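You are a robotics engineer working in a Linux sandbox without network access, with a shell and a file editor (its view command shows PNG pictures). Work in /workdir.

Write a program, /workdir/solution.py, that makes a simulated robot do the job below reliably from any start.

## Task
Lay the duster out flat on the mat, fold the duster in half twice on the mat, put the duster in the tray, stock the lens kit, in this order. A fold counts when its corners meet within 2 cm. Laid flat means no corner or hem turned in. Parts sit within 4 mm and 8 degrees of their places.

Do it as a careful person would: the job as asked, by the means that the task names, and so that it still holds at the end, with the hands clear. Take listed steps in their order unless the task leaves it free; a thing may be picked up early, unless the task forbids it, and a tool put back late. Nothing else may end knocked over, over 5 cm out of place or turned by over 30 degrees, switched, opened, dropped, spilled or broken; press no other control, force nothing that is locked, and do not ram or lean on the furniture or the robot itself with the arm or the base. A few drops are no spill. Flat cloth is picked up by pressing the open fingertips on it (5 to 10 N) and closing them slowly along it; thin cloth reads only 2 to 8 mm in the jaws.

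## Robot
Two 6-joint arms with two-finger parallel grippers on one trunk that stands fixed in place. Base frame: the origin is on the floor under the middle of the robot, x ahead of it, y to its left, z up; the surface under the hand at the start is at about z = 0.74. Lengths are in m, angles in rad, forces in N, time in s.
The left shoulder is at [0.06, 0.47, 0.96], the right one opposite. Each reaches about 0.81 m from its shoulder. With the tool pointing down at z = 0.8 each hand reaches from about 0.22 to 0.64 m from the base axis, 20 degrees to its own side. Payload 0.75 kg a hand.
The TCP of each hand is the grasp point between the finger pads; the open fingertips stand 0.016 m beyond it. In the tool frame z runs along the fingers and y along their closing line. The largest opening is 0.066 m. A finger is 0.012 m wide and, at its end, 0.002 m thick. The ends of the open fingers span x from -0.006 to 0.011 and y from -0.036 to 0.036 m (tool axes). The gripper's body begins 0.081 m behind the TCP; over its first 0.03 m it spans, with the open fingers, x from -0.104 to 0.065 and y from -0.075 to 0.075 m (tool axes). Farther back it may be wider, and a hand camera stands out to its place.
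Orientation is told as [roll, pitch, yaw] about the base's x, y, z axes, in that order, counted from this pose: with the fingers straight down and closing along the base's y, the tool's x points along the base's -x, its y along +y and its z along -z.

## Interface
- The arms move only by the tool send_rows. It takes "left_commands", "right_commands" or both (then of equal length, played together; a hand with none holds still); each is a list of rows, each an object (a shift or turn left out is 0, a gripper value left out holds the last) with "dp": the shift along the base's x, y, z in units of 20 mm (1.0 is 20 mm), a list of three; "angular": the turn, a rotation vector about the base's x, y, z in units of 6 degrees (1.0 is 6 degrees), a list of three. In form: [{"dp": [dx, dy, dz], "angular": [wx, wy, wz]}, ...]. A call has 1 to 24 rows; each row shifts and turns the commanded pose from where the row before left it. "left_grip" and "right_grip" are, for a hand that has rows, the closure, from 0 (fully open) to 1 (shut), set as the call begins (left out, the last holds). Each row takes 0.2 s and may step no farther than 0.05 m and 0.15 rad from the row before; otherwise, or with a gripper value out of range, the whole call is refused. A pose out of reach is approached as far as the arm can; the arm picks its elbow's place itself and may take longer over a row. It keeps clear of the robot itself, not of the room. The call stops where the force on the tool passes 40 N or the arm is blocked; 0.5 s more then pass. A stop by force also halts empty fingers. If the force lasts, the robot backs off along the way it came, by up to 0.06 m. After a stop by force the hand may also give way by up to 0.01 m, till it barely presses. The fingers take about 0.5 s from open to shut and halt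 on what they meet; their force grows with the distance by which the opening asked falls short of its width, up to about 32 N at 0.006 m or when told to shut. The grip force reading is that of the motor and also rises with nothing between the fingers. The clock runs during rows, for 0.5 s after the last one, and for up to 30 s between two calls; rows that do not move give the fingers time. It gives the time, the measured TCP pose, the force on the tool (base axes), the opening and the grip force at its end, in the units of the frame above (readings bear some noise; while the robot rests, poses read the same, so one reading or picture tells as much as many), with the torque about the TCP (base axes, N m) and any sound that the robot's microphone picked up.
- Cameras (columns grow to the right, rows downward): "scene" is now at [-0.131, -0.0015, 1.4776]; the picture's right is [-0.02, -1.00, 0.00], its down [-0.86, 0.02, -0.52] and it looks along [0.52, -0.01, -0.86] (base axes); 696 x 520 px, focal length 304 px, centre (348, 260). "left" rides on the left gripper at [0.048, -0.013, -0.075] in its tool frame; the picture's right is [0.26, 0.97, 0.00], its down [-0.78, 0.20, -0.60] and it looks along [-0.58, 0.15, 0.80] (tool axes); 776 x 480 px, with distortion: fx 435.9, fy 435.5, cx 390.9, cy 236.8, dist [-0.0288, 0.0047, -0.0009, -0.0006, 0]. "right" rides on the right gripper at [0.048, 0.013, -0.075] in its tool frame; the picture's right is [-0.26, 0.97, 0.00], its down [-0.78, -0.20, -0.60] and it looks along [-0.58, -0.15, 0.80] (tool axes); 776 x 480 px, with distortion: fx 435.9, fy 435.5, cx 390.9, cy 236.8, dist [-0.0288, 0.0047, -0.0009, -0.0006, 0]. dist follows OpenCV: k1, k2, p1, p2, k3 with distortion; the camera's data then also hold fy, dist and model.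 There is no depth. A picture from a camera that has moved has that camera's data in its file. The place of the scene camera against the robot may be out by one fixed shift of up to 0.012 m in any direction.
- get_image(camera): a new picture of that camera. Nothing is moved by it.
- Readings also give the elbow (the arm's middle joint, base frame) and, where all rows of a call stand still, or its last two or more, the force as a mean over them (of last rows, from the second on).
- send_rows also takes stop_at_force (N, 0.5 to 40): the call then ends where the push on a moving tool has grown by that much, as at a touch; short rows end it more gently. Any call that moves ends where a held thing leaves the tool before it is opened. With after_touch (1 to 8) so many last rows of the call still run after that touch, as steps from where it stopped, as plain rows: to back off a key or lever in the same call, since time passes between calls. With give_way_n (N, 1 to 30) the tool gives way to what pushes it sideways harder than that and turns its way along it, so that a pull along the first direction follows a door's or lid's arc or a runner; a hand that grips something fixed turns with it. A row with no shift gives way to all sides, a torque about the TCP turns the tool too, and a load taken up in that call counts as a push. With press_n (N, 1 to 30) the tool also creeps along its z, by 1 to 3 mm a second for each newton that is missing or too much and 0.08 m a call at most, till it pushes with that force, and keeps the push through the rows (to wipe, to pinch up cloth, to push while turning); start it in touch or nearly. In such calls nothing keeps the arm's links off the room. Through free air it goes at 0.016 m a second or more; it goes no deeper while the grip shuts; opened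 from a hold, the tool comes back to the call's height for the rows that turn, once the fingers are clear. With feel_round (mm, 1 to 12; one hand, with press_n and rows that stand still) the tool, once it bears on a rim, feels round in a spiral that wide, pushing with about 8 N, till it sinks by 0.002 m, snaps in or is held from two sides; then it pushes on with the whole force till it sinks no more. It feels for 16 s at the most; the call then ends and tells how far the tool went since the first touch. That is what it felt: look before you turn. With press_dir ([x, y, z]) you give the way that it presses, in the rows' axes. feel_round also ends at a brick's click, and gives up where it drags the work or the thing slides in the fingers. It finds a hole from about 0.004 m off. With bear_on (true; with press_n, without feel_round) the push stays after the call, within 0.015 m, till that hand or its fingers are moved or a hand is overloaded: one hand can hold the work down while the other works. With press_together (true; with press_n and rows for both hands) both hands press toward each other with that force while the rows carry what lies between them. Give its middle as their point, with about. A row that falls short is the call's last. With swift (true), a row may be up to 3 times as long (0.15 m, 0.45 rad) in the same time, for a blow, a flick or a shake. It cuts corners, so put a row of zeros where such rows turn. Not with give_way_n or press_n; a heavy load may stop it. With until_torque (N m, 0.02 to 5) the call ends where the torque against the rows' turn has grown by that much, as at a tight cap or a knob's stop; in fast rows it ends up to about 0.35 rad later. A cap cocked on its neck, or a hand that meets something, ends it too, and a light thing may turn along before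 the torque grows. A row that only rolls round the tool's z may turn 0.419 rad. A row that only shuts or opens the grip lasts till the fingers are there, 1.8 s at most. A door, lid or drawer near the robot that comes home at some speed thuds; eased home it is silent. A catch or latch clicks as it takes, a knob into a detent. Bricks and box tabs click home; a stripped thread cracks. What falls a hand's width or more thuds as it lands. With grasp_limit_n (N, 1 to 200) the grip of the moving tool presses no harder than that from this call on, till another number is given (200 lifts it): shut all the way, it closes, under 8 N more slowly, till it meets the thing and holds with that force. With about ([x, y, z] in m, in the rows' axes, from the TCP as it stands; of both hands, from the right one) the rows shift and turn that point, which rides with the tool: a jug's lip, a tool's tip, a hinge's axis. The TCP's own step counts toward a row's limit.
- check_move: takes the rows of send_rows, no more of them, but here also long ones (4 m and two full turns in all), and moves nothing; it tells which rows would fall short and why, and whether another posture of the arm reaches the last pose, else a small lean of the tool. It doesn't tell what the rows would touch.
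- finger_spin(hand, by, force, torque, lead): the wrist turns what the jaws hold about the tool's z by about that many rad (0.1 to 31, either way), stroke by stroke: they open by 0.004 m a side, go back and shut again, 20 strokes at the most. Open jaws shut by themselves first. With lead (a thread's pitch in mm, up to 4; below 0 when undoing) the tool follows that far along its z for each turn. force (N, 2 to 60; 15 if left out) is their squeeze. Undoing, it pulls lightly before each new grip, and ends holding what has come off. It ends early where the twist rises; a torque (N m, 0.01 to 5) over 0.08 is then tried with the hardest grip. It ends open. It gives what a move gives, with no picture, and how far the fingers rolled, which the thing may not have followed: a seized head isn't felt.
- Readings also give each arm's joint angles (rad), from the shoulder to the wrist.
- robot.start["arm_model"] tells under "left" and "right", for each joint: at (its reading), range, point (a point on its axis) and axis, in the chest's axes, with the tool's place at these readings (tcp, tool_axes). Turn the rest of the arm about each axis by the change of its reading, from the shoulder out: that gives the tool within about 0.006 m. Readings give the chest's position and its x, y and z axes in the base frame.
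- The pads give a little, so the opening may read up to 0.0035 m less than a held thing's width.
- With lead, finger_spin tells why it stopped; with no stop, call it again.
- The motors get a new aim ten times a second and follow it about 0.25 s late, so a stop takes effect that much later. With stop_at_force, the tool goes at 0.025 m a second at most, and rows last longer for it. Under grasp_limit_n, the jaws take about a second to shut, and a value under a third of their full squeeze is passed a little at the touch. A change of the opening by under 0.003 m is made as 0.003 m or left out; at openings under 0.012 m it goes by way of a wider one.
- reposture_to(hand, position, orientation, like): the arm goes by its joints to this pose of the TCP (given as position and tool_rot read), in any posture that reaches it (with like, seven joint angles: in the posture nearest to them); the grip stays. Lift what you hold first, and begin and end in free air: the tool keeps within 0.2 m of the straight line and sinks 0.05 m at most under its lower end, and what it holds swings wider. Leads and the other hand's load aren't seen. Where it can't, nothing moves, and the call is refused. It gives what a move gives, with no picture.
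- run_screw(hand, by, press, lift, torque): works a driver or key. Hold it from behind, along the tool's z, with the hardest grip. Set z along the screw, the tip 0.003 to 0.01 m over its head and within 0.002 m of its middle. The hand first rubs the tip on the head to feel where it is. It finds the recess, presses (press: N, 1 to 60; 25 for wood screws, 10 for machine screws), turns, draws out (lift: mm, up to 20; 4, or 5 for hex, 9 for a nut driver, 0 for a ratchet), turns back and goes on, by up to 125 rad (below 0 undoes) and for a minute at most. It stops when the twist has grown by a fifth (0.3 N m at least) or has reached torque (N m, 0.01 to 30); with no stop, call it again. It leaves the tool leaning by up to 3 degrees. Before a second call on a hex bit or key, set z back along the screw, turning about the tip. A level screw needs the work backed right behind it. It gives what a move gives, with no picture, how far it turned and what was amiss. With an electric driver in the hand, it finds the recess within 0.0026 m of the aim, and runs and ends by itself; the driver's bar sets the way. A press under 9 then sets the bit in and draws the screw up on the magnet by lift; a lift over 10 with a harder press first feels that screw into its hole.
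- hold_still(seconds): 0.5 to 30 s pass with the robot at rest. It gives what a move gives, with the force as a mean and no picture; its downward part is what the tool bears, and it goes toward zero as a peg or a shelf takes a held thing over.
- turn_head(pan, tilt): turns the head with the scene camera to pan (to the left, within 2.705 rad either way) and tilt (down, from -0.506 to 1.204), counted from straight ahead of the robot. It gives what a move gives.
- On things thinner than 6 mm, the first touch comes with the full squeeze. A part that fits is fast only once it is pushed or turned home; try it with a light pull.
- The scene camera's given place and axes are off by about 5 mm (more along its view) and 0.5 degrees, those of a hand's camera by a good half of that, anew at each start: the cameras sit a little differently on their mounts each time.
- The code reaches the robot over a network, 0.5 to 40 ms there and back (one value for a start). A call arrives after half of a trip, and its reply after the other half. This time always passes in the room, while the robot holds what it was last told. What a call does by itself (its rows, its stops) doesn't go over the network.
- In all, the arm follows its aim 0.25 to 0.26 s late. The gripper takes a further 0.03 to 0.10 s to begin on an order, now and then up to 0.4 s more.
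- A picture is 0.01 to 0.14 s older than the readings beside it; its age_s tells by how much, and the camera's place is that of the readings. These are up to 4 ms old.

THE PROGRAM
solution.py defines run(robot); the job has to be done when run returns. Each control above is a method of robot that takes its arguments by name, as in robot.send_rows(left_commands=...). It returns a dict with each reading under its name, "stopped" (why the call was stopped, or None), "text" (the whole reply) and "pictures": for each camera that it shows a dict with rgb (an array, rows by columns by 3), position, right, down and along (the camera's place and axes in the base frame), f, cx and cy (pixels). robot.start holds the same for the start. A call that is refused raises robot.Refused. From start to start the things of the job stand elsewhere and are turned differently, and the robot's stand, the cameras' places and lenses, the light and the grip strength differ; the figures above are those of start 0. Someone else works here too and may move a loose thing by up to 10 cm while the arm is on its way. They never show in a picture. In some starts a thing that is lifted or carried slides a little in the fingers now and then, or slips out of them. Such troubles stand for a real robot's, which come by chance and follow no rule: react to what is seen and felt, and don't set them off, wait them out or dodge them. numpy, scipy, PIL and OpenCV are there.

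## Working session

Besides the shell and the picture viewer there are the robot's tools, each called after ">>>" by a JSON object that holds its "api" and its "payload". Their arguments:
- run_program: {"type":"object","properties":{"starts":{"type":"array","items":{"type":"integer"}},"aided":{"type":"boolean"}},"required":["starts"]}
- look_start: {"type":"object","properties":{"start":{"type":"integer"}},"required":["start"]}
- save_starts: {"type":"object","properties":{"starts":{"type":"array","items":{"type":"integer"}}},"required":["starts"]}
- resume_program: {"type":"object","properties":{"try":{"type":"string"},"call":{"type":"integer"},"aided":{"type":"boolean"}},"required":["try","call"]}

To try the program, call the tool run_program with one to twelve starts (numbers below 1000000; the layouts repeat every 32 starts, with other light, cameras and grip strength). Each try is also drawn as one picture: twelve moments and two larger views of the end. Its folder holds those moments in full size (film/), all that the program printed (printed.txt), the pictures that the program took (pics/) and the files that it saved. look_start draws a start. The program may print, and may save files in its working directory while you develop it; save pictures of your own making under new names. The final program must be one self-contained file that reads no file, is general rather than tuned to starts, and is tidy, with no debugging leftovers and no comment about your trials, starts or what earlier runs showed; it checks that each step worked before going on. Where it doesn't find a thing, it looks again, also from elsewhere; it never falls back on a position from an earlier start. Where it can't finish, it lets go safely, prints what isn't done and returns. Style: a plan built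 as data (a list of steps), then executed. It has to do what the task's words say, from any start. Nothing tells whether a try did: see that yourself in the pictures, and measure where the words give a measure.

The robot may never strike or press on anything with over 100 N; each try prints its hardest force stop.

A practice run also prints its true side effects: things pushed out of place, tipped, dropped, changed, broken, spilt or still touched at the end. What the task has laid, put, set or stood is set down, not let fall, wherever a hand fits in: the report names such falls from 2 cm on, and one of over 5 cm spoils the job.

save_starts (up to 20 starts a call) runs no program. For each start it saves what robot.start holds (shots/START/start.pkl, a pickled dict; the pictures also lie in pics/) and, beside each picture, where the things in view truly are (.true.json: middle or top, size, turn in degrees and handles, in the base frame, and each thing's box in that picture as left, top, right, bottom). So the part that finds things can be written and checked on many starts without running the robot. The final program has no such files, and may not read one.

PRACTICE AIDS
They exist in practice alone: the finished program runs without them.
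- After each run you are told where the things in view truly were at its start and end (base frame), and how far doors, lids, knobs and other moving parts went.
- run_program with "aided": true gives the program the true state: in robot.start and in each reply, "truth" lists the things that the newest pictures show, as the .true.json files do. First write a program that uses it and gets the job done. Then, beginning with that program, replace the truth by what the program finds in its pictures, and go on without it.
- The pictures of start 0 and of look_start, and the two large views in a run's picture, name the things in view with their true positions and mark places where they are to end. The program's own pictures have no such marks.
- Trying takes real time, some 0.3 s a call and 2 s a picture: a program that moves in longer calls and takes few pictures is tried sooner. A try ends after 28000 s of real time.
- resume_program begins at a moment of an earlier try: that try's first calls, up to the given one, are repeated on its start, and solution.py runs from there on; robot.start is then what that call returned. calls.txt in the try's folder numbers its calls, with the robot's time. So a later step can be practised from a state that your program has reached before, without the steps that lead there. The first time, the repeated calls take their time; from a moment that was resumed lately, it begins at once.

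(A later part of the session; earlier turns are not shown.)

```bash
cd /workdir && cat src/30_arms.py src/40_pinch.py
```

```text
# ---------------------------------------------------------------- the robot

class Rig:
    """Moves the arms and takes pictures, correcting both by what calibrate found."""

    def __init__(self, robot):
        self.robot, self.state = robot, robot.start
        self.errors = {camera: np.zeros(9) for camera in ("scene", *HANDS)}

    def reading(self, hand):
        axes = Rotation.from_euler("xyz", self.state[hand + "_tool_rot"]).as_matrix() @ FINGERS_DOWN
        return np.array(self.state[hand + "_position"]), axes

    def corrected(self, hand, p, axes, sign=1):
        twist = sign * posture(hand, p, axes)[1] @ self.errors[hand][:6]
        return p + twist[3:], turn(twist[:3]) @ axes

    def tool(self, hand):
        return self.corrected(hand, *self.reading(hand))

    def tips(self, hand):
        p, axes = self.tool(hand)
        return p + FINGERTIP * axes[:, 2]

    def pose(self, hand):
        p, axes = self.tool(hand)
        lean = np.degrees(np.arccos(np.clip(-axes[2, 2], -1, 1))) * towards(heading(axes[:, 2]))
        yaw, ahead = heading((leaning(*lean).T @ axes)[:, 1]) - 90, bearing(hand, p)
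        return np.r_[p, ahead + wrap(yaw - ahead), lean]

    def width(self, hand):
        return self.state[hand + "_width"]

    def force(self, hand):
        return np.array(self.state[hand + "_contact_force"])

    def shot(self, camera):
        """An uncorrected view, and a function that corrects it for given errors."""
        view = View.of(self.robot.get_image(camera=camera)["pictures"][camera])
        if camera == "scene":
            return view, lambda errors: view.moved(errors[:6], view.position)
        p, axes = self.reading(camera)
        twists = posture(camera, p, axes)[1]
        return view, lambda errors: view.moved(
            twists @ errors[:6] + np.r_[0, 0, 0, axes @ errors[6:]], p)

    def look(self, camera):
        return self.shot(camera)[1](self.errors[camera])

    def send(self, rows, grip=None, **options):
        """Play rows of (shift, turn) for each hand; grip gives openings. True if all were played."""
        for hand, opening in (grip or {}).items():
            options[hand + "_grip"] = 1 - opening / FULL_OPENING
        for first in range(0, max(map(len, rows.values())), 24):
            commands = {hand + "_commands": [{"dp": list(shift / 0.02), "angular": list(np.degrees(spin) / 6)}
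                                             for shift, spin in steps[first:first + 24]]
                        for hand, steps in rows.items()}
            self.state = self.robot.send_rows(**commands, **options)
            show(self, rows)  #D
            if self.state["stopped"] or "short by" in self.state["text"]:
                return False
        return True

    def shift(self, shifts, step=0.02, rows=1, **options):
        rows = max(rows, *(int(np.ceil(norm(shift) / step)) for shift in shifts.values()))
        return self.send({hand: [(np.asarray(shift, float) / rows, np.zeros(3))] * rows
                          for hand, shift in shifts.items()}, **options)

    def stay(self, hands, rows=1, **options):
        return self.shift({hand: np.zeros(3) for hand in hands}, rows=rows, **options)

    def rows_through(self, paths):
        rows = {}
        for hand, poses in paths.items():
            stations = [self.reading(hand)] + [self.corrected(hand, pose[:3], tool_axes(*pose[3:]), -1) for pose in poses]
            rows[hand] = [(b[0] - a[0], turn_between(a[1], b[1])) for a, b in zip(stations, stations[1:])]
        split = {hand: [] for hand in rows}
        for together in zip(*rows.values()):
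            parts = 1 + int(max(max(norm(shift) / 0.049, norm(spin) / 0.145) for shift, spin in together))
            for hand, (shift, spin) in zip(rows, together):
                split[hand] += [(shift / parts, spin / parts)] * parts
        return split

    def move(self, paths, step=0.04, **options):
        """Take each hand through its poses (one, or as many as the other's), leaning it where reach needs that."""
        paths = {hand: np.vstack([self.pose(hand), path]) for hand, path in paths.items()}
        for hand, path in paths.items():
            ahead = bearing(hand, path.T)
            path[:, 3] = ahead + wrap(path[:, 3] - ahead)
        dense = {hand: [] for hand in paths}
        for leg in range(1, max(map(len, paths.values()))):
            count = 1 + int(max(max(norm(change[:3]) / step, norm(change[3:]) / 6)
                                for change in (path[leg] - path[leg - 1] for path in paths.values())))
            for hand, path in paths.items():
                dense[hand] += [within_reach(hand, pose) for pose in np.linspace(*path[leg - 1:leg + 1], count + 1)[1:]]
        for _ in range(5):
            if self.send(self.rows_through(dense), **options):
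                return True
            done = np.argmin(sum(norm((np.array(poses) - self.pose(hand)) * POSE_SCALE, axis=1)
                                 for hand, poses in dense.items()))
            dense = {hand: poses[done + 2:] for hand, poses in dense.items()}
            if self.state["stopped"] or not any(dense.values()):
                break
        return False

    def settle(self, poses, within=0.0015, **options):
        """Repeat a short move till the soft joints have really got there, or what lies below holds the hand up."""
        poses = {hand: np.array(pose) for hand, pose in poses.items()}
        for attempt in range(4):
            for hand, pose in poses.items():
                if attempt and self.force(hand)[2] > 12:
                    pose[2] = max(pose[2], self.pose(hand)[2])
            misses = [self.pose(hand) - pose for hand, pose in poses.items()]
            if all(norm(miss[:3]) < within and norm(miss[3:]) < 500 * within for miss in misses):
                break
            self.move(poses, step=0.02, **options)

    def miss(self, hand, pose):
        """The turn and the shift that would take a hand to a pose."""
        p, axes = self.tool(hand)
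        return np.r_[turn_between(axes, tool_axes(*pose[3:])), pose[:3] - p]

    def swoop(self, fixes, drop, deeper=0.0, **options):
        """Back off with every joint and come straight down again, moved by a fix, so that the joints stick as before."""
        rows = {}
        for hand, fix in fixes.items():
            twists = posture(hand, *self.reading(hand))[1]
            rates = np.linalg.solve(twists, np.r_[0, 0, 0, UP])
            way = np.where(np.abs(rates) > 0.5, np.sign(rates), [-1, 1, 1, 1, 1, 1])
            up = np.r_[0, 0, 0, UP] * drop
            aside = twists @ (way * np.radians([1.2, 0.8, 0.8, 3, 3, 3]))
            aside[5] = 0.006
            steps = [up, aside] + [(fix - aside) / 2] * 2 + [-up / 3] * round(3 + 3 * deeper / drop)
            rows[hand] = [(step[3:], step[:3]) for step in steps]
        return self.send(rows, **options)

    def rise(self, hands, z):
        self.shift({hand: UP * max(0.0, z - self.pose(hand)[2]) for hand in hands}, step=0.03)

    def park(self, hands=HANDS):
        self.move({hand: [np.r_[self.pose(hand)[:2], max(self.pose(hand)[2], 0.93), self.pose(hand)[3:]],
                          PARKED[hand]] for hand in hands})

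    def calibrate(self, shots, mat):
        """Refine the errors of joints and cameras, and the mat's place, by views of the mat's border."""
        joints = np.r_[np.radians([0.5, 0.5, 0.5, 2, 2, 3]), [0.0005] * 3]
        spread = np.r_[np.radians([0.5] * 3), [0.01] * 6, joints, joints]
        cameras = ("scene", *HANDS)
        known = np.array([self.errors[camera] for camera in cameras])
        seen = [(cameras.index(camera), correct, mat_border(view.rgb)) for camera, view, correct in shots]

        def misfit(x):
            errors = known + (x[2:] * spread).reshape(3, 9)
            return np.concatenate([off_border(correct(errors[i]), pixels, mat + x[:2] / 100) * 0.2
                                   for i, correct, pixels in seen if len(pixels) > 20] + [x[2:] * 0.5])

        x = least_squares(misfit, np.zeros(29), loss="soft_l1", f_scale=0.5).x
        self.errors = dict(zip(cameras, known + (x[2:] * spread).reshape(3, 9)))
        log("calibrated", mat + x[:2] / 100, [(c, np.degrees(e[:6]).round(2).tolist(), (e[6:] * 1000).round(1).tolist()) if c != "scene" else (np.degrees(e[:3]).round(2).tolist(), (e[3:6] * 1000).round(1).tolist()) for c, e in self.errors.items()], "rms px", np.sqrt(np.mean(misfit(x)[:-27] ** 2)) * 5, [len(s[2]) for s in seen])  #D
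        return mat + x[:2] / 100


SURVEY = [
    {"left": (-0.08, 0.17, 0.97, -55, 0, 0), "right": (-0.17, -0.24, 0.97, 50, 6, 8)},
    {"left": (0.02, 0.20, 0.88, -115, 0, 0), "right": (-0.13, -0.20, 0.88, 5, 20, 2)},
    {"left": (0.0, 0.07, 0.88, 15, 10, 3), "right": (-0.15, -0.22, 0.88, 95, 0, 15)},
]


def survey(rig):
    """Find the mat, and calibrate the arms and cameras on it. Returns its centre."""
    rig.move({hand: PARKED[hand] for hand in HANDS}, grip=dict.fromkeys(HANDS, FULL_OPENING))
    for pan, tilt in [(0.22, 0.9), (0.0, 1.0), (0.45, 0.9)]:
        rig.state = rig.robot.turn_head(pan=pan, tilt=tilt)
        shots = [("scene", *rig.shot("scene"))]
        table = shots[0][1].from_above([0.5, 0.2], 0.45, 0.002)
        places = table.places(pixels_of(mat_mask(table.rgb)))
        if len(places) and np.all(np.abs(np.ptp(places, axis=0) - 2 * MAT_HALF) < 0.06):
            break
    else:
        raise Failed("the mat was not found")
    mat = (places.min(0) + places.max(0)) / 2
    fingers = {hand: [] for hand in HANDS}
    for poses in SURVEY:
        rig.move({hand: np.add(pose, [*mat, 0, 0, 0, 0]) for hand, pose in poses.items()})
        rig.stay(HANDS)
        for hand in HANDS:
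            shots.append((hand, *rig.shot(hand)))
            fingers[hand].append(shots[-1][1].in_frame(*rig.reading(hand)))
    for hand in HANDS:
        rig.errors[hand][6:] = camera_offset(fingers[hand])
    log("OFFSETS", [rig.errors[hand][6:] * 1000 for hand in HANDS])  #D
    return rig.calibrate(shots, mat)


# ---------------------------------------------------------------- taking hold of cloth

PRESS = {"press_n": 7, "press_dir": [0, 0, -1]}


def wrist_for(hand, point, pleat, leeway):
    """(cost, yaw, tilt) of the best way to pinch up a pleat of that heading at a point, or None."""
    ahead = bearing(hand, point)
    margin = 0.015 * towards(ahead)
    options = []
    for off in range(-leeway, leeway + 1, 10):
        for yaw in (ahead + wrap(pleat + off - ahead), ahead + wrap(pleat + off + 180 - ahead)):
            if abs(yaw - ahead) > 115:
                continue
            for tilt in range(0, 43, 3):
                if all(reachable(hand, tips_at(point + margin * side, z, yaw, tilt))
                       for side, z in [(1, TABLE), (-1, TABLE), (0, TABLE + 0.06)]):
                    options.append((abs(off) + 0.3 * tilt + 0.1 * abs(yaw - ahead), yaw, tilt))
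                    break
    return min(options, default=None)


def roll_of(rig, hand):
    return np.degrees(np.arcsin(rig.tool(hand)[1][2, 1]))


def rock(rig, rolls, rows):
    """Press the fingertips down while rolling them. Returns each hand's roll and height."""
    still = np.zeros(3)
    rig.send({hand: [(still, at(towards(rig.pose(hand)[3]), 0) * np.radians(roll - roll_of(rig, hand)) / 2)] * 2
              + [(still, still)] * rows for hand, roll in rolls.items()}, **PRESS)
    return {hand: (roll_of(rig, hand), rig.tips(hand)[2]) for hand in rolls}


def press_level(rig, hands):
    """Press both fingertips of each hand on the table: it sits lowest where they are level."""
    one = rock(rig, dict.fromkeys(hands, -4), 7)
    other = rock(rig, dict.fromkeys(hands, 4), 2)
    level = {hand: np.clip((one[hand][0] + other[hand][0]) / 2 + np.degrees(
        (one[hand][1] - other[hand][1]) / (rig.width(hand) + 0.002)), -3, 3) for hand in hands}
    got = rock(rig, level, 1)
    if any(abs(got[hand][0] - level[hand]) > 0.5 for hand in hands):
        got = rock(rig, level, 1)
    log("level", level, got)  #D


@dataclass
class Hold:
    """Where to pinch: at a tip of the cloth, in a pleat of that heading.

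    With an offset the outer fingertip stands that far from the tip; without, the jaws close across the tip.
    """
    tip: Tip
    pleat: float
    offset: np.ndarray = None

    @classmethod
    def across(cls, tip):
        return cls(tip, heading(tip.outward))

    def wrist(self, hand):
        if self.offset is None:
            return wrist_for(hand, self.tip.point - 0.02 * self.tip.outward, self.pleat, 50)
        return wrist_for(hand, self.tip.point + self.offset - 0.01 * self.tip.outward, self.pleat, 20)


def viewpoint(point, z, yaw, tilt, aside=0.0):
    """A pose from which the hand's camera sees a point between the open fingers."""
    pose = tips_at(point, z, yaw, tilt)
    pose[:3] = at(point, z) - tool_axes(*pose[3:]) @ [-0.028, aside, 0.095]
    return pose


def height_of(views, point):
    """The height of the cloth's border, which the first view shows over a point of the table."""
    masks = [duster_mask(view.rgb) for view in views]
    pixel = views[0].project(at(point, TABLE))
    steps = np.linspace(-0.012, 0.012, 25)
    square = np.array([(x, y, 0) for x in steps for y in steps])

    def mismatch(z):
        points = views[0].on_plane(pixel, z) + square
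        one, other = (sample(mask, view.project(points)) for mask, view in zip(masks, views))
        return np.mean(one != other) + 0.3 * (z - TABLE)

    return min(TABLE + np.arange(0, 0.05, 0.002), key=mismatch)


def pinch_spot(views, hold, yaw, opening):
    """Where to close the jaws, from two close views of the tip; None if it is not there."""
    def cloth_at(z, around, radius):
        chart = views[0].from_above(around, 0.08, 0.0005, z)
        mask = opened(duster_mask(chart.rgb), 5)
        places = chart.places(pixels_of(mask))
        return chart, mask, places[norm(places - around, axis=1) < radius]

    _, _, cloth = cloth_at(TABLE, hold.tip.point, 0.035)
    if len(cloth) < 50:
        save("p", views[0].rgb, text="none")  #D
        return None
    seen = cloth[np.argmax(cloth @ hold.tip.outward)]
    z = height_of(views, seen)
    end = views[0].on_plane(views[0].project(at(seen, TABLE)), z)[:2]
    chart, mask, cloth = cloth_at(z, end, 0.025)
    across, steps = towards(yaw + 90), np.arange(-0.05, 0.0501, 0.001)
    if hold.offset is not None:
        spot = end + hold.offset - across * np.sign(across @ hold.tip.outward) * opening / 2
    else:
        inward = unit(cloth.mean(0) - end)
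        for depth in np.arange(0.014, 0.029, 0.002):
            covered = steps[sample(mask, chart.pixels(end + depth * inward + steps[:, None] * across))]
            if len(covered) > 1000 * opening + 3:
                break
        if len(covered) == 0:
            return None
        slack = max(0, (np.ptp(covered) - opening) / 2 - 0.003)
        middle = (covered[0] + covered[-1]) / 2
        spot = end + depth * inward + across * (middle - np.clip(middle, -slack, slack))
    save("p", chart.rgb, chart.pixels(np.array([hold.tip.point, end, spot + across * opening / 2, spot - across * opening / 2])), f"z{(z - TABLE) * 1000:.0f} {off_corner(at(end, z))}")  #D
    return spot


def holding(rig, hand):
    return 0.0005 < rig.width(hand) < 0.025 and rig.state[hand + "_grip_force"] > 1.5


def touch_down(rig, spots, wrists, opening):
    """Press the level fingertips on the spots, after rehearsing the way in the air."""
    hover = 0.016
    poses = {hand: tips_at(spot, TABLE + hover, *wrists[hand]) for hand, spot in spots.items()}
    rig.move({hand: [pose + np.r_[height * UP, 0, 0, 0] for height in (0.03, 0.004)] for hand, pose in poses.items()},
             step=0.03, grip=dict.fromkeys(spots, opening))
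    for _ in range(2):
        rig.swoop({hand: rig.miss(hand, pose) for hand, pose in poses.items()}, 0.015)
    rig.swoop({hand: rig.miss(hand, pose) * 0.7 for hand, pose in poses.items()}, 0.015, deeper=hover)
    rig.stay(spots, rows=4, **PRESS)
    log("TOUCH", *[(h, (m[3:] * 1000 - [0, 0, hover * 1000]).round(1).tolist(), np.degrees(m[:3]).round(1).tolist(), rig.force(h)) for h in poses for m in [rig.miss(h, poses[h])]])  #D


def shut_on(rig, hands):
    for hand in hands: hp(rig, hand)  #D
    for _ in range(3):
        if rig.stay(hands, grip=dict.fromkeys(hands, 0), grasp_limit_n=30, **PRESS) and all(
                rig.width(hand) < 0.006 for hand in hands):
            break
    for hand in hands: hp(rig, hand)  #D


def close_on(rig, spots, wrists, opening, lift=0.055):
    """Press the fingertips on the spots, close them along the cloth and lift. Returns the hands that missed."""
    poses = {hand: tips_at(spot, TABLE + 0.009, *wrists[hand]) for hand, spot in spots.items()}
    rig.move({hand: [pose + np.r_[height * UP, 0, 0, 0] for height in (0.04, 0.012)] for hand, pose in poses.items()},
             step=0.02, grip=dict.fromkeys(spots, opening))
    rig.settle(poses, 0.002)
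    press_level(rig, spots)
    for hand in spots: hp(rig, hand)  #D
    for _ in range(3):
        if rig.stay(spots, grip=dict.fromkeys(spots, 0), grasp_limit_n=30, **PRESS) and all(
                rig.width(hand) < 0.006 for hand in spots):
            break
    rig.shift({hand: lift * UP for hand in spots})
    for hand in spots: hp(rig, hand); log("PINCH", hand, opening, wrists[hand], rig.width(hand), off_corner(rig.tips(hand)))  #D
    return [hand for hand in spots if not holding(rig, hand)]


def pinch(rig, holds, opening=0.048):
    """Pinch up the cloth at each given hand's hold. True if every hand has it."""
    wrists = {hand: hold.wrist(hand)[1:] for hand, hold in holds.items()}
    waiting = list(holds)
    rig.rise(waiting, 0.86)
    for attempt in range(3):
        views = {hand: [] for hand in waiting}
        for aside in (0.03, 0.0):
            poses = {hand: viewpoint(holds[hand].tip.point, TABLE, *wrists[hand], aside * SIDE_OF[hand])
                     for hand in waiting}
            if aside and not attempt:
                poses = {hand: [np.r_[pose[:2], 0.88, pose[3:]], pose] for hand, pose in poses.items()}
            rig.move(poses, grip=dict.fromkeys(waiting, FULL_OPENING))
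            for hand in waiting:
                views[hand].insert(0, rig.look(hand))
        spots = {hand: pinch_spot(views[hand], holds[hand], wrists[hand][0], opening) for hand in waiting}
        if any(spot is None for spot in spots.values()):
            return False
        waiting = close_on(rig, spots, wrists, opening)
        if not waiting:
            return True
        opening = min(FULL_OPENING, opening + 0.008)
    return False


def let_go(rig, hands, opening=0.03):
    rig.stay(hands, grip=dict.fromkeys(hands, opening))
    rig.rise(hands, 0.86)


def span(rig):
    return norm(rig.tips("left") - rig.tips("right"))


def stretch(rig, most):
    """Part the hands till the cloth is taut. Returns the width between them."""
    apart = unit(rig.tips("left") - rig.tips("right"))
    for _ in range(10):
        before = span(rig)
        way = apart * min(0.06, (most + 0.02 - before) / 2)
        rig.shift({"left": way, "right": -way}, step=0.004, stop_at_force=6)
        log("stretch", before, span(rig))  #D
        if span(rig) < before + 0.004 or span(rig) > most or not all(holding(rig, hand) for hand in HANDS):
            break
    return span(rig)


def stroke_wrist(hand, start, shift):
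    farthest = max(start, start + shift, key=lambda p: norm(p - SHOULDER[hand][:2]))
    return wrist_for(hand, farthest, bearing(hand, farthest), 0)


def drag(rig, strokes):
    """Press the fingertips of each hand on the cloth at a start and pull it along the table by a shift."""
    wrists = {hand: stroke_wrist(hand, *stroke)[1:] for hand, stroke in strokes.items()}
    rig.rise(strokes, 0.82)
    rig.move({hand: [tips_at(start, z, *wrists[hand]) for z in (0.82, TABLE + 0.025)]
              for hand, (start, _) in strokes.items()}, grip=dict.fromkeys(strokes, 0))
    rig.settle({hand: tips_at(start, TABLE + 0.008, *wrists[hand]) for hand, (start, _) in strokes.items()}, 0.004)
    rig.stay(strokes, rows=7, **PRESS)
    begun = {hand: rig.tips(hand)[:2] for hand in strokes}
    pieces = 1 + int(max(norm(shift) for _, shift in strokes.values()) / 0.025)
    for piece in range(1, pieces + 3):
        ways = {hand: begun[hand] + shift * min(1, piece / pieces) - rig.tips(hand)[:2]
                for hand, (_, shift) in strokes.items()}
        if piece > pieces and max(map(norm, ways.values())) < 0.004:
            break
        rig.shift({hand: at(way, 0) for hand, way in ways.items()}, step=0.008, **PRESS)
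    rig.move({hand: rig.pose(hand) + np.r_[0.06 * UP, 0, 0, 0] for hand in strokes}, step=0.02)
```

```bash
cd /workdir && cat src/50_spread.py src/60_fold.py
```

```text
# ---------------------------------------------------------------- spreading the duster

def duster_outline(rig, mat, note=""):
    """The duster's outline on the table, as the scene camera sees it."""
    view = rig.look("scene")
    chart = view.from_above(mat, 0.33, 0.0015, TABLE + 0.002)
    mask = largest(opened(duster_mask(chart.rgb), 3))
    if mask.sum() < 500:
        raise Failed("the duster is not in sight")
    outline = outline_of(chart, mask)
    vp(view, chart, f"{note} A={area_of(outline):.4f}", [tip.point for tip in tips_of(outline)])  #D
    return outline


def area_of(outline):
    return cv2.contourArea(outline.astype(np.float32))


def hanging_shape(rig, hands):
    """How far the duster hangs below the fingertips, and the area that it spans."""
    top = np.mean([rig.tips(hand) for hand in hands], axis=0)
    view = rig.look("scene")
    frame = [top + [0, y, z] for y, z in [(-0.25, 0.02), (0.25, 0.02), (0.25, -0.55), (-0.25, -0.55)]]
    below = cv2.fillConvexPoly(np.zeros(view.rgb.shape[:2]), view.project(frame).round().astype(np.int32), 1) > 0
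    pixels = pixels_of(largest(opened(duster_mask(view.rgb), 2) & below))
    if len(pixels) < 50:
        return SIDE, 0.0
    rays = view.rays(pixels)
    points = view.position + rays * (top[0] - view.position[0]) / rays[:, :1]
    area = area_of(cv2.convexHull(points[:, 1:].astype(np.float32)))
    save("s", view.rgb[0:360, 170:530], [view.project(c) - [170, 0] for c in own()], f"D={top[2] - points[:, 2].min():.3f} A={area:.3f} {[off_corner(rig.tips(h)) for h in hands]}")  #D
    return np.clip(top[2] - points[:, 2].min(), 0.15, 0.43), area


def hands_holding(rig):
    return [hand for hand in HANDS if holding(rig, hand)]


def take_an_end(rig, mat):
    """Pinch any end of the duster with the left hand."""
    rig.park()
    options = []
    for tip in tips_of(duster_outline(rig, mat, "start"), bluntest=160):
        wrist = Hold.across(tip).wrist("left")
        if wrist is not None and tip.point[1] > mat[1] - MAT_HALF[1] + 0.02:
            options.append((tip.angle + wrist[0], tip))
    if options:
        pinch(rig, {"left": Hold.across(min(options, key=lambda option: option[0])[1])})


def hand_over(rig, mat):
    """Trail the duster out with the left hand and take its trailing tip with the right.

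    Returns the length of cloth between the hands.
    """
    landing = np.array([mat[0] - 0.15, min(mat[1] - 0.12, 0.13)])
    way = towards(45)
    rig.park(["right"])
    rig.move({"left": [tips_at(rig.tips("left"), max(0.95, rig.tips("left")[2]), rig.pose("left")[3]),
                       tips_at(landing + [0, 0.03], 1.23, -45, 50)]})
    rig.stay(["left"], rows=4)
    length, _ = hanging_shape(rig, ["left"])
    pulled = length - 0.11
    rig.move({"left": [tips_at(landing - 0.07 * way, TABLE + length + 0.02, -45, 40),
                       tips_at(landing + 0.03 * way, TABLE + length - 0.07, -45, 30),
                       tips_at(landing + pulled * way, TABLE + 0.06, -30, 10)]}, step=0.03)
    for _ in range(4):
        if not holding(rig, "left"):
            return 0.0
        outline = duster_outline(rig, mat, "trailed")
        short = landing @ way - np.min(outline @ way)
        if short < 0.012:
            break
        pulled += min(short, 0.07)
        rig.move({"left": tips_at(landing + pulled * way, TABLE + 0.06, -30, 10)}, step=0.02)
    tips = [tip for tip in tips_of(outline, bluntest=150) if Hold.across(tip).wrist("right")]
    if tips:
        pinch(rig, {"right": Hold.across(min(tips, key=lambda tip: tip.point @ way))})
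    return span(rig)


def abreast(rig, hands, y, width, x, z, tilt, lean=None):
    """Poses for the hands on a line across the table, the right one at y."""
    poses = {}
    for hand in hands:
        pose = rig.pose(hand)
        p = (x, y + width if hand == "left" else y)
        yaw = 85 if hand == "right" or pose[3] > bearing(hand, pose) + 20 else -90
        poses[hand] = tips_at(p, z, yaw, tilt, bearing(hand, p) if lean is None else lean)
    return poses


def carry(rig, hands, y, width, stations, **options):
    poses = [abreast(rig, hands, y, width, *station) for station in stations]
    rig.move({hand: [pose[hand] for pose in poses] for hand in hands}, **options)


def hang(rig, mat, hands):
    """Hang the duster taut from the hands. Returns its width, depth and area."""
    width = min(span(rig), 0.40) - 0.01 if len(hands) == 2 else 0.0
    hung = abreast(rig, hands, min(mat[1] - 0.14, 0.06), width, mat[0] - 0.04, 1.15 if width else 1.2, 35)
    rig.move({hand: [rig.pose(hand) + np.r_[0.10 * UP, 0, 0, 0], hung[hand]] for hand in hands})
    if width:
        width = stretch(rig, 0.43) - 0.006
    else:
        rig.stay(hands, rows=4)
    return (width, *hanging_shape(rig, hands))


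def farthest_x(y):
    """How far ahead the right hand gets at y when it is raised."""
    return SHOULDER["right"][0] + np.sqrt(0.755 ** 2 - (y - SHOULDER["right"][1]) ** 2)


def lay(rig, hands, y, width, depth, touch, ending):
    """Let the hanging cloth touch down at x = touch and trail it towards the robot through the last stations."""
    touch = min(touch, farthest_x(y))
    log("LAY", width, depth, y, touch)  #D
    carry(rig, hands, y, width, [(touch, TABLE + depth + 0.04, 35), (touch - 0.06, TABLE + depth - 0.03, 35), *ending],
          step=0.025)


def next_corner(rig, outline):
    """The trailing tip that most likely ends the hem that starts in the right hand."""
    held = rig.tips("right")[:2]
    options = []
    for tip in tips_of(outline):
        hem = tip.point - held
        if hem[0] > 0.1 and norm(hem) > 0.2 and Hold.across(tip).wrist("left"):
            options.append((max(0, abs(norm(hem) - SIDE + 0.015) - 0.015) * 1000
                            + 0.5 * abs(tip.angle - 90) + 0.5 * heading(hem), tip))
    log("NEXT", [(cost, tip.point, norm(tip.point - held), tip.angle, off_corner(tip.point)) for cost, tip in options])  #D
    return min(options, key=lambda option: option[0])[1] if options else None


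def take_next_corner(rig, mat, hands, width, depth):
    """Lay the hanging cloth down, and take its trailing corner with the left hand."""
    y = np.clip(max(mat[1] - 0.15, 0.03), mat[1] - 0.18, mat[1] + 0.25 - width)
    near = mat[0] - MAT_HALF[0]
    rest = max(0.02, depth - 0.24)
    lay(rig, hands, y, width, depth, near + depth + 0.07, [(near + 0.03, TABLE + rest + 0.03, 25), (near, TABLE + rest, 25)])
    if "left" in hands:
        let_go(rig, ["left"])
    rig.park(["left"])
    if holding(rig, "right"):
        corner = next_corner(rig, duster_outline(rig, mat, "laid"))
        if corner is None:
            let_go(rig, ["right"])
        else:
            pinch(rig, {"left": Hold.across(corner)})


def lay_over_edge(rig, mat, width, depth):
    """Trail the hanging cloth out till its held hem is past the table's edge, where it unfurls when let go."""
    edge = mat[0] - MAT_HALF[0] - 0.025
    lay(rig, HANDS, mat[1] - 0.16, width, depth, edge + 0.40,
        [(edge + 0.03, TABLE + 0.08, 10), (edge - 0.04, TABLE + 0.06, 20, 180), (edge - 0.04, TABLE + 0.016, 30, 180)])
    rig.stay(HANDS, grip=dict.fromkeys(HANDS, 0.03))
    rig.shift({hand: np.array([0.04, 0, 0.08]) for hand in HANDS})


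def open_out(rig, mat):
    """Pass the duster from corner to corner till it hangs open, and lay it with two free corners within reach."""
    rounds = 0
    for _ in range(14):
        hands = hands_holding(rig)
        log("ROUND", rig.state["time"], hands, rounds)  #D
        if not hands:
            take_an_end(rig, mat)
        elif hands == ["left"]:
            rounds = 0
            if hand_over(rig, mat) < 0.25 and holding(rig, "right"):
                let_go(rig, ["left"])
                rig.park(["left"])
        else:
            width, depth, area = hang(rig, mat, hands)
            if hands_holding(rig) != hands:
                continue
            if area > 0.064 and len(hands) == 2:
                lay_over_edge(rig, mat, width, depth)
                return
            if len(hands) == 2 and (rounds >= 1 or width < 0.2):
                let_go(rig, ["right"])
                continue
            rounds += len(hands) == 2
            take_next_corner(rig, mat, hands, width, depth)
    raise Failed("the duster would not open")


def far_corners(outline):
    """The left and right end of the far hem, or None."""
    middle = outline.mean(0)
    options = []
    for left, right in permutations(tips_of(outline, bluntest=145), 2):
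        hem = left.point - right.point
        ahead = towards(heading(hem) - 90)
        if 0.22 < norm(hem) < 0.34 and ahead[0] > 0.75 and (left.point - middle) @ ahead > 0.03:
            options.append((abs(norm(hem) - SIDE) * 1000 + 0.5 * (abs(left.angle - 90) + abs(right.angle - 90))
                            + 500 * np.max((outline - left.point) @ ahead), left, right))
    return min(options, key=lambda option: option[0])[1:] if options else None


def turn_over(rig, mat):
    """Hang the duster by its far hem and trail it out till that hem drops over the table's edge."""
    rig.park()
    corners = far_corners(duster_outline(rig, mat, "open"))
    if corners is None:
        return False
    along = unit(corners[0].point - corners[1].point)
    ahead = towards(heading(along) - 90)
    holds = {hand: Hold(Tip(tip.point, unit(ahead + SIDE_OF[hand] * along), 90), heading(along),
                        -0.005 * ahead - 0.02 * SIDE_OF[hand] * along) for hand, tip in zip(HANDS, corners)}
    if not all(hold.wrist(hand) for hand, hold in holds.items()) or not pinch(rig, holds):
        return False
    width, depth, area = hang(rig, mat, HANDS)
    if area < 0.064 or len(hands_holding(rig)) < 2:
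        return False
    lay_over_edge(rig, mat, width, depth)
    return True


def draw_onto_mat(rig, mat):
    """Pull the duster onto the mat by its far corners."""
    for _ in range(10):
        rig.park()
        corners = far_corners(duster_outline(rig, mat, "draw"))
        if corners is None:
            return
        strokes = {}
        for hand, tip in zip(HANDS, corners):
            goal = mat + [SIDE - MAT_HALF[0] + 0.004, -0.034 + SIDE_OF[hand] * (SIDE / 2 - 0.003)]
            strokes[hand] = (tip.point - [0.009, 0.009 * SIDE_OF[hand]], goal - tip.point)
        if max(norm(shift) for _, shift in strokes.values()) < 0.01:
            return
        start, shift = strokes["right"]
        share = next((share for share in np.arange(1, 0.25, -0.05) if stroke_wrist("right", start, share * shift)), 0)
        log("DRAW", strokes, share)  #D
        if share * norm(shift) > 0.02:
            drag(rig, {hand: (start, share * shift) for hand, (start, shift) in strokes.items()})
        else:
            (_, ahead), (start, shift) = sorted(strokes.values(), key=lambda stroke: norm(stroke[1]))
            drag(rig, {"left": (start, shift * min(1, 1 - (norm(ahead) - 0.02) / norm(shift)))})


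@dataclass
class Sheet:
    """The four-sided figure that an outline follows; corners run far left, far right, near right, near left."""
    corners: np.ndarray
    gaps: np.ndarray
    waviness: float

    @classmethod
    def of(cls, outline):
        box = cv2.boxPoints(cv2.minAreaRect(outline.astype(np.float32))).astype(float)
        box = box[np.argsort(-wrap(heading((box - box.mean(0)).T) + 90))]
        corners = np.roll(box, -np.argmax(box @ [1, 1]), 0)
        for tolerance in (0.015, 0.005):
            lines = []
            for start, end in zip(corners, np.roll(corners, -1, 0)):
                along = unit(end - start)
                s, d = ((outline - start) @ np.c_[along, along[::-1] * [-1, 1]]).T
                near = (np.abs(d) < tolerance) & (s > 0.012) & (s < norm(end - start) - 0.012)
                slope, offset = np.polyfit(s[near], d[near], 1) if near.sum() > 15 else (0, 0)
                normal = along[::-1] * [-1, 1] - slope * along
                lines.append(np.r_[normal, normal @ start + offset])
            lines = np.array(lines)
            corners = np.array([np.linalg.solve(lines[[i - 1, i], :2], lines[[i - 1, i], 2]) for i in range(4)])
        return cls(corners, np.array([norm(outline - corner, axis=1).min() for corner in corners]),
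                   np.abs(outline @ lines[:, :2].T - lines[:, 2]).min(1).max())

    @property
    def sides(self):
        return norm(np.roll(self.corners, -1, 0) - self.corners, axis=1)


def sheet_seen(rig, mat, note=""):
    rig.park()
    sheet = Sheet.of(duster_outline(rig, mat, note))
    log("SHEET", note, sheet.corners, sheet.sides, sheet.gaps, sheet.waviness, [off_corner(c) for c in sheet.corners])  #D
    return sheet


def lies_flat(sheet):
    return np.all(np.abs(sheet.sides - SIDE) < 0.012) and sheet.gaps.max() < 0.012 and sheet.waviness < 0.01


def spread(rig, mat):
    open_out(rig, mat)
    for _ in range(3):
        if turn_over(rig, mat):
            draw_onto_mat(rig, mat)
            if lies_flat(sheet_seen(rig, mat, "flat?")):
                return
            raise Failed("not flat")  #D
        else:
            open_out(rig, mat)
    raise Failed("the duster would not lie flat")


# ---------------------------------------------------------------- folding

def pinch_at(rig, spots, wrists, opening=0.048):
    """Pinch up a pleat at each hand's spot. True if every hand has it."""
    rig.move({hand: tips_at(spot, 0.88, *wrists[hand]) for hand, spot in spots.items()})
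    return not close_on(rig, spots, wrists, opening)


def crest_poses(right, along, width, z, wrists, lean=(0, 0)):
    """Poses with the fingertips on a level line that starts at the right hand; wrists are (turn, tilt) against it."""
    return {hand: leant(tips_at(right + width * towards(along) * (hand == "left"), z, along + wrists[hand][0],
                                wrists[hand][1], along), np.array(lean)) for hand in HANDS}


def trail_down(rig, along, end, way, run, wrists, over=20, floor=TABLE):
    """Lift the held crest till the cloth hangs free, turn it to the heading along, and trail it down.

    The right hand travels in the direction way for the length run, and ends over end.
    """
    right, line = rig.tips("right")[:2], (rig.tips("left") - rig.tips("right"))[:2]
    width, begun = norm(line) + 0.002, heading(line)
    stations = [crest_poses(right, begun, width, 0.92, wrists)]
    stations += [crest_poses(right + share * (end - run * way - right), begun + share * (along - begun), width, 0.92, wrists)
                 for share in np.linspace(0, 1, 7)[1:]]
    rig.move({hand: [station[hand] for station in stations] for hand in HANDS}, step=0.025)
    hanging_shape(rig, HANDS); log("HUNG", own(), span(rig), width)  #D
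    course = [(1, 0.145, 0), (0.75, 0.118, 5), (0.45, 0.075, 12), (0.2, 0.035, 18), (0, 0.014, 20)]
    stations = [crest_poses(end - share * run * way, along, width, floor + height, wrists, -tilt * way * over / 20)
                for share, height, tilt in course]
    rig.move({hand: [station[hand] for station in stations] for hand in HANDS}, step=0.015)
    rig.settle(stations[-1], 0.004)
    hanging_shape(rig, HANDS); log("DOWN", own(), span(rig))  #D
    rig.stay(HANDS, grip=dict.fromkeys(HANDS, 0.02))
    rig.shift({hand: at(0.02 * way, 0.01) for hand in HANDS}, step=0.01)
    rig.rise(HANDS, 0.86)


def fold_once(rig, mat):
    far_left, far_right, near_right, near_left = sheet_seen(rig, mat, "before").corners
    far_left, far_right, near_right, near_left = [own()[off_corner(c)[0], :2] for c in (far_left, far_right, near_right, near_left)]  #D
    left, right = (far_left + near_left) / 2, (far_right + near_right) / 2
    along = unit(left - right)
    spots = {"left": left - 0.012 * along, "right": right + 0.012 * along}
    tilt = wrist_for("right", spots["right"], heading(along), 0)[2]
    if not pinch_at(rig, spots, {"left": (heading(along), 10), "right": (heading(along), tilt)}):
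        raise Failed("missed")
    end = np.array([mat[0] - MAT_HALF[0] + 0.025, max(mat[1] - MAT_HALF[1] + 0.035, 0.02)])
    trail_down(rig, 0, end, towards(-90), 0.2, {"left": (0, 10), "right": (0, 10)})


def border_ahead(view, inside, way, z, reach=0.06):
    """The first place past the cloth on the line from a point inside it, or None."""
    line = inside + np.arange(0, reach, 0.0004)[:, None] * way
    cloth = sample(duster_mask(view.rgb), view.project(np.c_[line, np.full(len(line), z)]))
    return line[np.argmin(cloth)] if cloth[0] and not cloth[-1] else None


def border_near(rig, hand, point, outward, wrist, z):
    """Look closely where the cloth ends, near a point of its border."""
    pose = viewpoint(point, TABLE, *wrist)
    rig.move({hand: [np.r_[pose[:2], 0.88, pose[3:]], pose]}, grip={hand: FULL_OPENING})
    view = rig.look(hand)
    border = border_ahead(view, point - 0.025 * outward, outward, z, 0.04)
    save("h", view.rgb, [view.project(at(p, z)) for p in (point, border) if p is not None]); log("BORDER", point, border)  #D
    if border is None:
        raise Failed("the duster's edge is not where it was")
    return border


def fold_twice(rig, mat):
    far_left, far_right, near_right, near_left = sheet_seen(rig, mat, "once").corners
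    hem, crease = (far_left + near_left) / 2, (far_right + near_right) / 2
    hem[0] = crease[0] = own()[:, 0].mean()  #D
    across = unit(hem - crease)
    along = heading(across)
    wrists = {"left": (along - 180, 30), "right": (along, 30)}
    crease[1], hem[1] = 0.006, 0.158  #D
    rig.move({"left": tips_at(hem + 0.03 * across, 0.86, *wrists["left"]), "right": tips_at(crease, 0.86, *wrists["right"])})
    rig.move({"left": tips_at(hem + 0.02 * across, 0.77, *wrists["left"])}, grip={"left": 0.048})
    touch_down(rig, {"right": crease + 0.035 * across}, wrists, 0.066)
    hp(rig, "left", "down")  #D
    rig.shift({"right": at(-0.009 * across, 0)}, step=0.006, **PRESS)
    hp(rig, "left", "bared")  #D
    rig.shift({"right": 0.035 * UP})
    hp(rig, "left", "bared"); log(own())  #D
    touch_down(rig, {"left": hem - 0.001 * across, "right": crease + 0.000 * across}, wrists, 0.044)
    shut_on(rig, HANDS)
    end = np.array([mat[0] - 0.13, crease[1] + 0.01])
    trail_down(rig, 90, end, towards(180), 0.2, {"left": (-180, -32), "right": (0, 32)}, 8)
```

```bash
cd /workdir && cat src/20_pictures.py; echo ------; cat dev/t1.py dev/y0.py dev/y2.py; echo -----; cat dev/x7.py; echo ----; cat dev/x6.py; cat dev/cal.py; cat dev/l.sh
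```

```text
# ---------------------------------------------------------------- pictures

@dataclass
class View:
    """A picture with its camera; the columns of axes are right, down and along."""
    rgb: np.ndarray
    position: np.ndarray
    axes: np.ndarray
    lens: np.ndarray
    distortion: np.ndarray

    @classmethod
    def of(cls, picture):
        lens = [[picture["f"], 0, picture["cx"] - 0.5],
                [0, picture.get("fy", picture["f"]), picture["cy"] - 0.5], [0, 0, 1]]
        return cls(np.ascontiguousarray(picture["rgb"]), np.array(picture["position"], float),
                   np.column_stack([picture["right"], picture["down"], picture["along"]]),
                   np.array(lens, float), np.array(picture.get("dist", np.zeros(5)), float))

    def moved(self, twist, pivot):
        rotation = turn(twist[:3])
        return View(self.rgb, pivot + twist[3:] + rotation @ (self.position - pivot),
                    rotation @ self.axes, self.lens, self.distortion)

    def in_frame(self, origin, axes):
        return View(self.rgb, (self.position - origin) @ axes, axes.T @ self.axes, self.lens, self.distortion)

    def project(self, points):
        local = (np.asarray(points, float) - self.position) @ self.axes
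        depth = np.maximum(local[..., 2], 1e-4)
        x, y = local[..., 0] / depth, local[..., 1] / depth
        k1, k2, p1, p2, k3 = self.distortion
        r2 = np.minimum(x * x + y * y, 3)
        gain = 1 + r2 * (k1 + r2 * (k2 + r2 * k3))
        x, y = (x * gain + 2 * p1 * x * y + p2 * (r2 + 2 * x * x),
                y * gain + 2 * p2 * x * y + p1 * (r2 + 2 * y * y))
        return np.stack([x, y], -1) * self.lens.diagonal()[:2] + self.lens[:2, 2]

    def rays(self, pixels):
        pixels = np.asarray(pixels, float)
        flat = cv2.undistortPoints(pixels.reshape(-1, 1, 2), self.lens, self.distortion)
        return flat.reshape(pixels.shape) @ self.axes[:, :2].T + self.axes[:, 2]

    def on_plane(self, pixels, z=TABLE):
        rays = self.rays(pixels)
        return self.position + rays * (z - self.position[2]) / rays[..., 2:]

    def from_above(self, centre, half, cell, z=TABLE):
        """The plane at height z round centre, as a map with +x up and +y to the left."""
        steps = half - (np.arange(round(2 * half / cell)) + 0.5) * cell
        grid = np.stack(np.broadcast_arrays(centre[0] + steps[:, None], centre[1] + steps, z), -1)
        pixels = np.clip(self.project(grid), -1e4, 1e4).astype(np.float32)
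        return Map(cv2.remap(self.rgb, pixels[..., 0], pixels[..., 1], cv2.INTER_CUBIC),
                   np.asarray(centre[:2]) + half - cell / 2, cell)


@dataclass
class Map:
    rgb: np.ndarray
    origin: np.ndarray
    cell: float

    def places(self, pixels):
        return self.origin - np.asarray(pixels)[..., ::-1] * self.cell

    def pixels(self, places):
        return ((self.origin - np.asarray(places)[..., :2]) / self.cell)[..., ::-1]


def channels(rgb):
    return cv2.split(cv2.GaussianBlur(rgb, (0, 0), 0.8).astype(np.float32) + 1)


def grown(mask, size):
    return cv2.dilate(mask.astype(np.uint8), np.ones((size, size))) > 0


def opened(mask, size):
    return cv2.morphologyEx(mask.astype(np.uint8), cv2.MORPH_OPEN, np.ones((size, size))) > 0


def largest(mask):
    count, labels, stats, _ = cv2.connectedComponentsWithStats(mask.astype(np.uint8))
    return labels == 1 + np.argmax(stats[1:, 4]) if count > 1 else mask


def pixels_of(mask):
    return np.argwhere(mask)[:, ::-1].astype(float)


def sample(mask, pixels):
    """The mask's values at these pixels; False outside the picture."""
    columns, rows = np.moveaxis(np.clip(np.round(pixels), -1, mask.shape[::-1]).astype(int) + 1, -1, 0)
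    return np.pad(mask, 1)[rows, columns]


def duster_mask(rgb):
    r, g, b = channels(rgb)
    return (r - b > 0.30 * r) & (r > g) & (g > 0.62 * r) & (g - b > 0.2 * r) & (r > 50)


@dataclass
class Tip:
    """A convex corner of the cloth's outline."""
    point: np.ndarray
    outward: np.ndarray
    angle: float


def outline_of(chart, mask, spacing=0.002):
    """The mask's outer border as evenly spaced places."""
    contours, _ = cv2.findContours(mask.astype(np.uint8), cv2.RETR_EXTERNAL, cv2.CHAIN_APPROX_NONE)
    border = chart.places(max(contours, key=len)[:, 0])
    border = gaussian_filter1d(border, 1.5, axis=0, mode="wrap")
    border = np.vstack([border, border[:1]])
    along = np.r_[0, np.cumsum(norm(np.diff(border, axis=0), axis=1))]
    even = np.arange(0, along[-1], spacing)
    return np.column_stack([np.interp(even, along, coordinate) for coordinate in border.T])


def tips_of(outline, arm=13, bluntest=140):
    """The corners of an outline, each measured between the points arm steps before and after it."""
    before, after = np.roll(outline, arm, 0) - outline, np.roll(outline, -arm, 0) - outline
    sense = np.sign(cv2.contourArea(outline.astype(np.float32), oriented=True))
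    angles = sense * (heading(before.T) - heading(after.T)) % 360
    sharpest = minimum_filter1d(angles, arm + 1, mode="wrap")
    return [Tip(outline[i], -unit(unit(before[i]) + unit(after[i])), angles[i])
            for i in np.flatnonzero((angles == sharpest) & (angles < bluntest))]


def mat_mask(rgb):
    r, g, b = channels(rgb)
    return largest(opened((b > 1.08 * g) & (b > 1.3 * r) & (b > 50), 3))


def mat_border(rgb):
    """Pixels where the mat meets the bare table."""
    r, g, b = channels(rgb)
    mat = mat_mask(rgb)
    bare = opened((g > 1.03 * b) & (g > 0.97 * r) & (g > 60), 5)
    border = mat & grown(~mat, 3) & grown(bare, 9) & ~grown(duster_mask(rgb), 17)
    pixels = pixels_of(border)
    return pixels[::max(1, len(pixels) // 150)]


def off_border(view, pixels, mat):
    """How far, in pixels, seen points are from the mat's outline."""
    points = view.on_plane(pixels)
    gap = np.max(np.abs(points[:, :2] - mat) - MAT_HALF, axis=1)
    sight = points - view.position
    return gap * view.lens[0, 0] * -sight[:, 2] / np.sum(sight ** 2, axis=1)
------
def sv(rig,t=''): save('s',rig.look('scene').rgb[130:380,200:480],scale=2,text=t)
def trial(rig,name,spot,yaw,tilt,opening,mode,lift=0.03,h='left',lean=None,back=True):
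    H=[h]; pose=tips_at(np.array(spot),TABLE+0.009,yaw,tilt,lean); P=PRESS
    rig.move({h:[pose+np.r_[z*UP,0,0,0] for z in (0.09,0.04,0.012)]},grip={h:opening}); rig.settle({h:pose},0.002); press_level(rig,H)
    hp(rig,h,name); log('TRIAL',name,'at',rig.tips(h),rig.force(h)); t=rig.state['time']
    if mode=='F': rig.stay(H,grip={h:0.012},**P); rig.shift({h:0.001*UP},rows=3,grip={h:0})
    if mode=='G': rig.stay(H,grip={h:0},grasp_limit_n=30,**P)
    if mode=='H': rig.shift({h:np.array([0.001,0,0])},rows=6,grip={h:0},**P)
    w=(rig.width(h),rig.state[h+'_grip_force'],rig.state['time']-t)
    rig.shift({h:lift*UP}); rig.stay(H); hp(rig,h,name); sv(rig,name); log('TRIAL',name,mode,w,rig.width(h),rig.state[h+'_grip_force'],own())
    if back: rig.shift({h:(0.004-lift)*UP}); rig.stay(H,grip={h:0.04}); rig.rise(H,0.84)
def spread_of():
    c=own(); return (np.linalg.norm(c[:,None,:2]-c[:,:2],axis=2).max()*1000).round(), ((c-[*c[0,:2],TABLE])*1000).round().astype(int).tolist()
def carry_in(rig,mat,w,course=[(0.03,0.79),(0.2,0.82),(0.5,0.82),(0.8,0.805),(0.95,0.78),(1,0.76)],lean=None):
    goal=mat+[-0.06,-0.325]; end=goal+[0,-0.079+0.015]; p=rig.tips('right')[:2]
    for share,z in course:
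        rig.move({'right':tips_at(p+share*(end-p),z,0,w[1],lean)},step=0.015)
        if share in (0.2,0.8): sv(rig,str(share)); log('SPREAD',spread_of())
    rig.stay(RIGHT,grip={'right':0.015}); rig.rise(RIGHT,0.88); rig.park(); sv(rig); log('SPREAD',spread_of(),TRUTH['duster']['centre'],TRUTH['duster']['top_z'])
def trail2(rig, along, end, way, run, wrists, over=8, gather=0.025):
    right, line = rig.tips("right")[:2], (rig.tips("left") - rig.tips("right"))[:2]
    width, begun = norm(line) + 0.002, heading(line)
    stations = [crest_poses(right, begun, width, 0.92, wrists)]
    stations += [crest_poses(right + share * (end - run * way - right), begun + share * (along - begun), width, 0.92, wrists) for share in np.linspace(0, 1, 7)[1:]]
    rig.move({hand: [station[hand] for station in stations] for hand in HANDS}, step=0.025)
    log("SPREAD hung", spread_of(), span(rig), width)
    course = [(1, 0.145, 0), (0.75, 0.118, 5), (0.45, 0.075, 12), (0.2, 0.035, 18), (0, 0.014, 20)]
    stations = [crest_poses(end - share * run * way, along, width, TABLE + height, wrists, -tilt * way * over / 20) for share, height, tilt in course]
    rig.move({hand: [station[hand] for station in stations] for hand in HANDS}, step=0.015)
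    sv(rig,'down'); log("SPREAD down", spread_of(), span(rig))
    last=crest_poses(end, along, width-gather, TABLE + 0.010, wrists, -way * over)
    rig.move(last,step=0.01); rig.settle(last, 0.004)
    sv(rig,'gathered'); hp(rig,'right'); log("SPREAD gathered", spread_of(), span(rig))
    rig.stay(HANDS, grip=dict.fromkeys(HANDS, 0.02))
    rig.shift({hand: at(0.02 * way, 0.01) for hand in HANDS}, step=0.01)
    rig.rise(HANDS, 0.86)
def run(robot):
    rig,mat=resumed(robot)
    trail2(rig, 90, np.array([mat[0] - 0.13, 0.016]), towards(180), 0.2, {"left": (-180, -36), "right": (0, 36)})
    sheet=sheet_seen(rig,mat,'twice'); sv(rig); log('SPREAD',spread_of(),TRUTH['duster']['top_z'])
    fl,fr,nr,nl=sheet.corners; edge=(nl+nr)/2
    pose=viewpoint(edge,TABLE,0,15); rig.move({'right':[np.r_[pose[:2],0.88,pose[3:]],pose]},grip={'right':FULL_OPENING}); save('h',rig.look('right').rgb)
-----
def run(robot):
    rig,mat=resumed(robot); fold_twice(rig,mat); sheet_seen(rig,mat,'twice'); sv(rig)
----
def run(robot):
    rig=Rig(robot); mat=survey(rig); spread(rig,mat); fold_once(rig,mat); fold_twice(rig,mat); put_in_tray(rig,mat)
# cal.py RUN:CALL ... : prints a snippet with each try's calibration, keyed by the time at that call
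import sys,re,ast,numpy as np
out={}
for a in sys.argv[1:]:
    r,c=a.split(':'); d='/workdir/runs/'+r.replace('_','_start')
    t=[float(l.split()[1]) for l in open(d+'/calls.txt') if l.split()[0]==c][0]
    l=[l for l in open(d+'/log.txt') if l.startswith('calibrated')][0]
    mat,e=ast.literal_eval('('+l[len('calibrated'):l.index('rms')].strip().replace('] [[','], [[',1)+')')
    E={'scene':np.r_[np.radians(e[0][0]),np.array(e[0][1])/1000,0,0,0].round(5).tolist()}
    for h,j,p in e[1:]: E[h]=np.r_[np.radians(j),np.array(p)/1000].round(5).tolist()
    out[t]=(mat,E)
print('CAL=',out)
print('''def resumed(robot):
    rig=Rig(robot); mat,E=CAL[min(CAL,key=lambda t:abs(t-robot.start['time']))]; rig.errors={k:np.array(v) for k,v in E.items()}
    log('calibrated',np.array(mat),[(c, np.degrees(e[:6]).round(2).tolist(), (e[6:] * 1000).round(1).tolist()) if c != "scene" else (np.degrees(e[:3]).round(2).tolist(), (e[3:6] * 1000).round(1).tolist()) for c, e in rig.errors.items()],'rms')
    return rig,np.array(mat)''')
#!/bin/bash
# l.sh RUN_START [max lines] [width] : log without picture lines, capped
grep -v '  pic' /workdir/runs/${1/_/_start}/log.txt | cut -c1-${3:-230} | head -${2:-70}
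```

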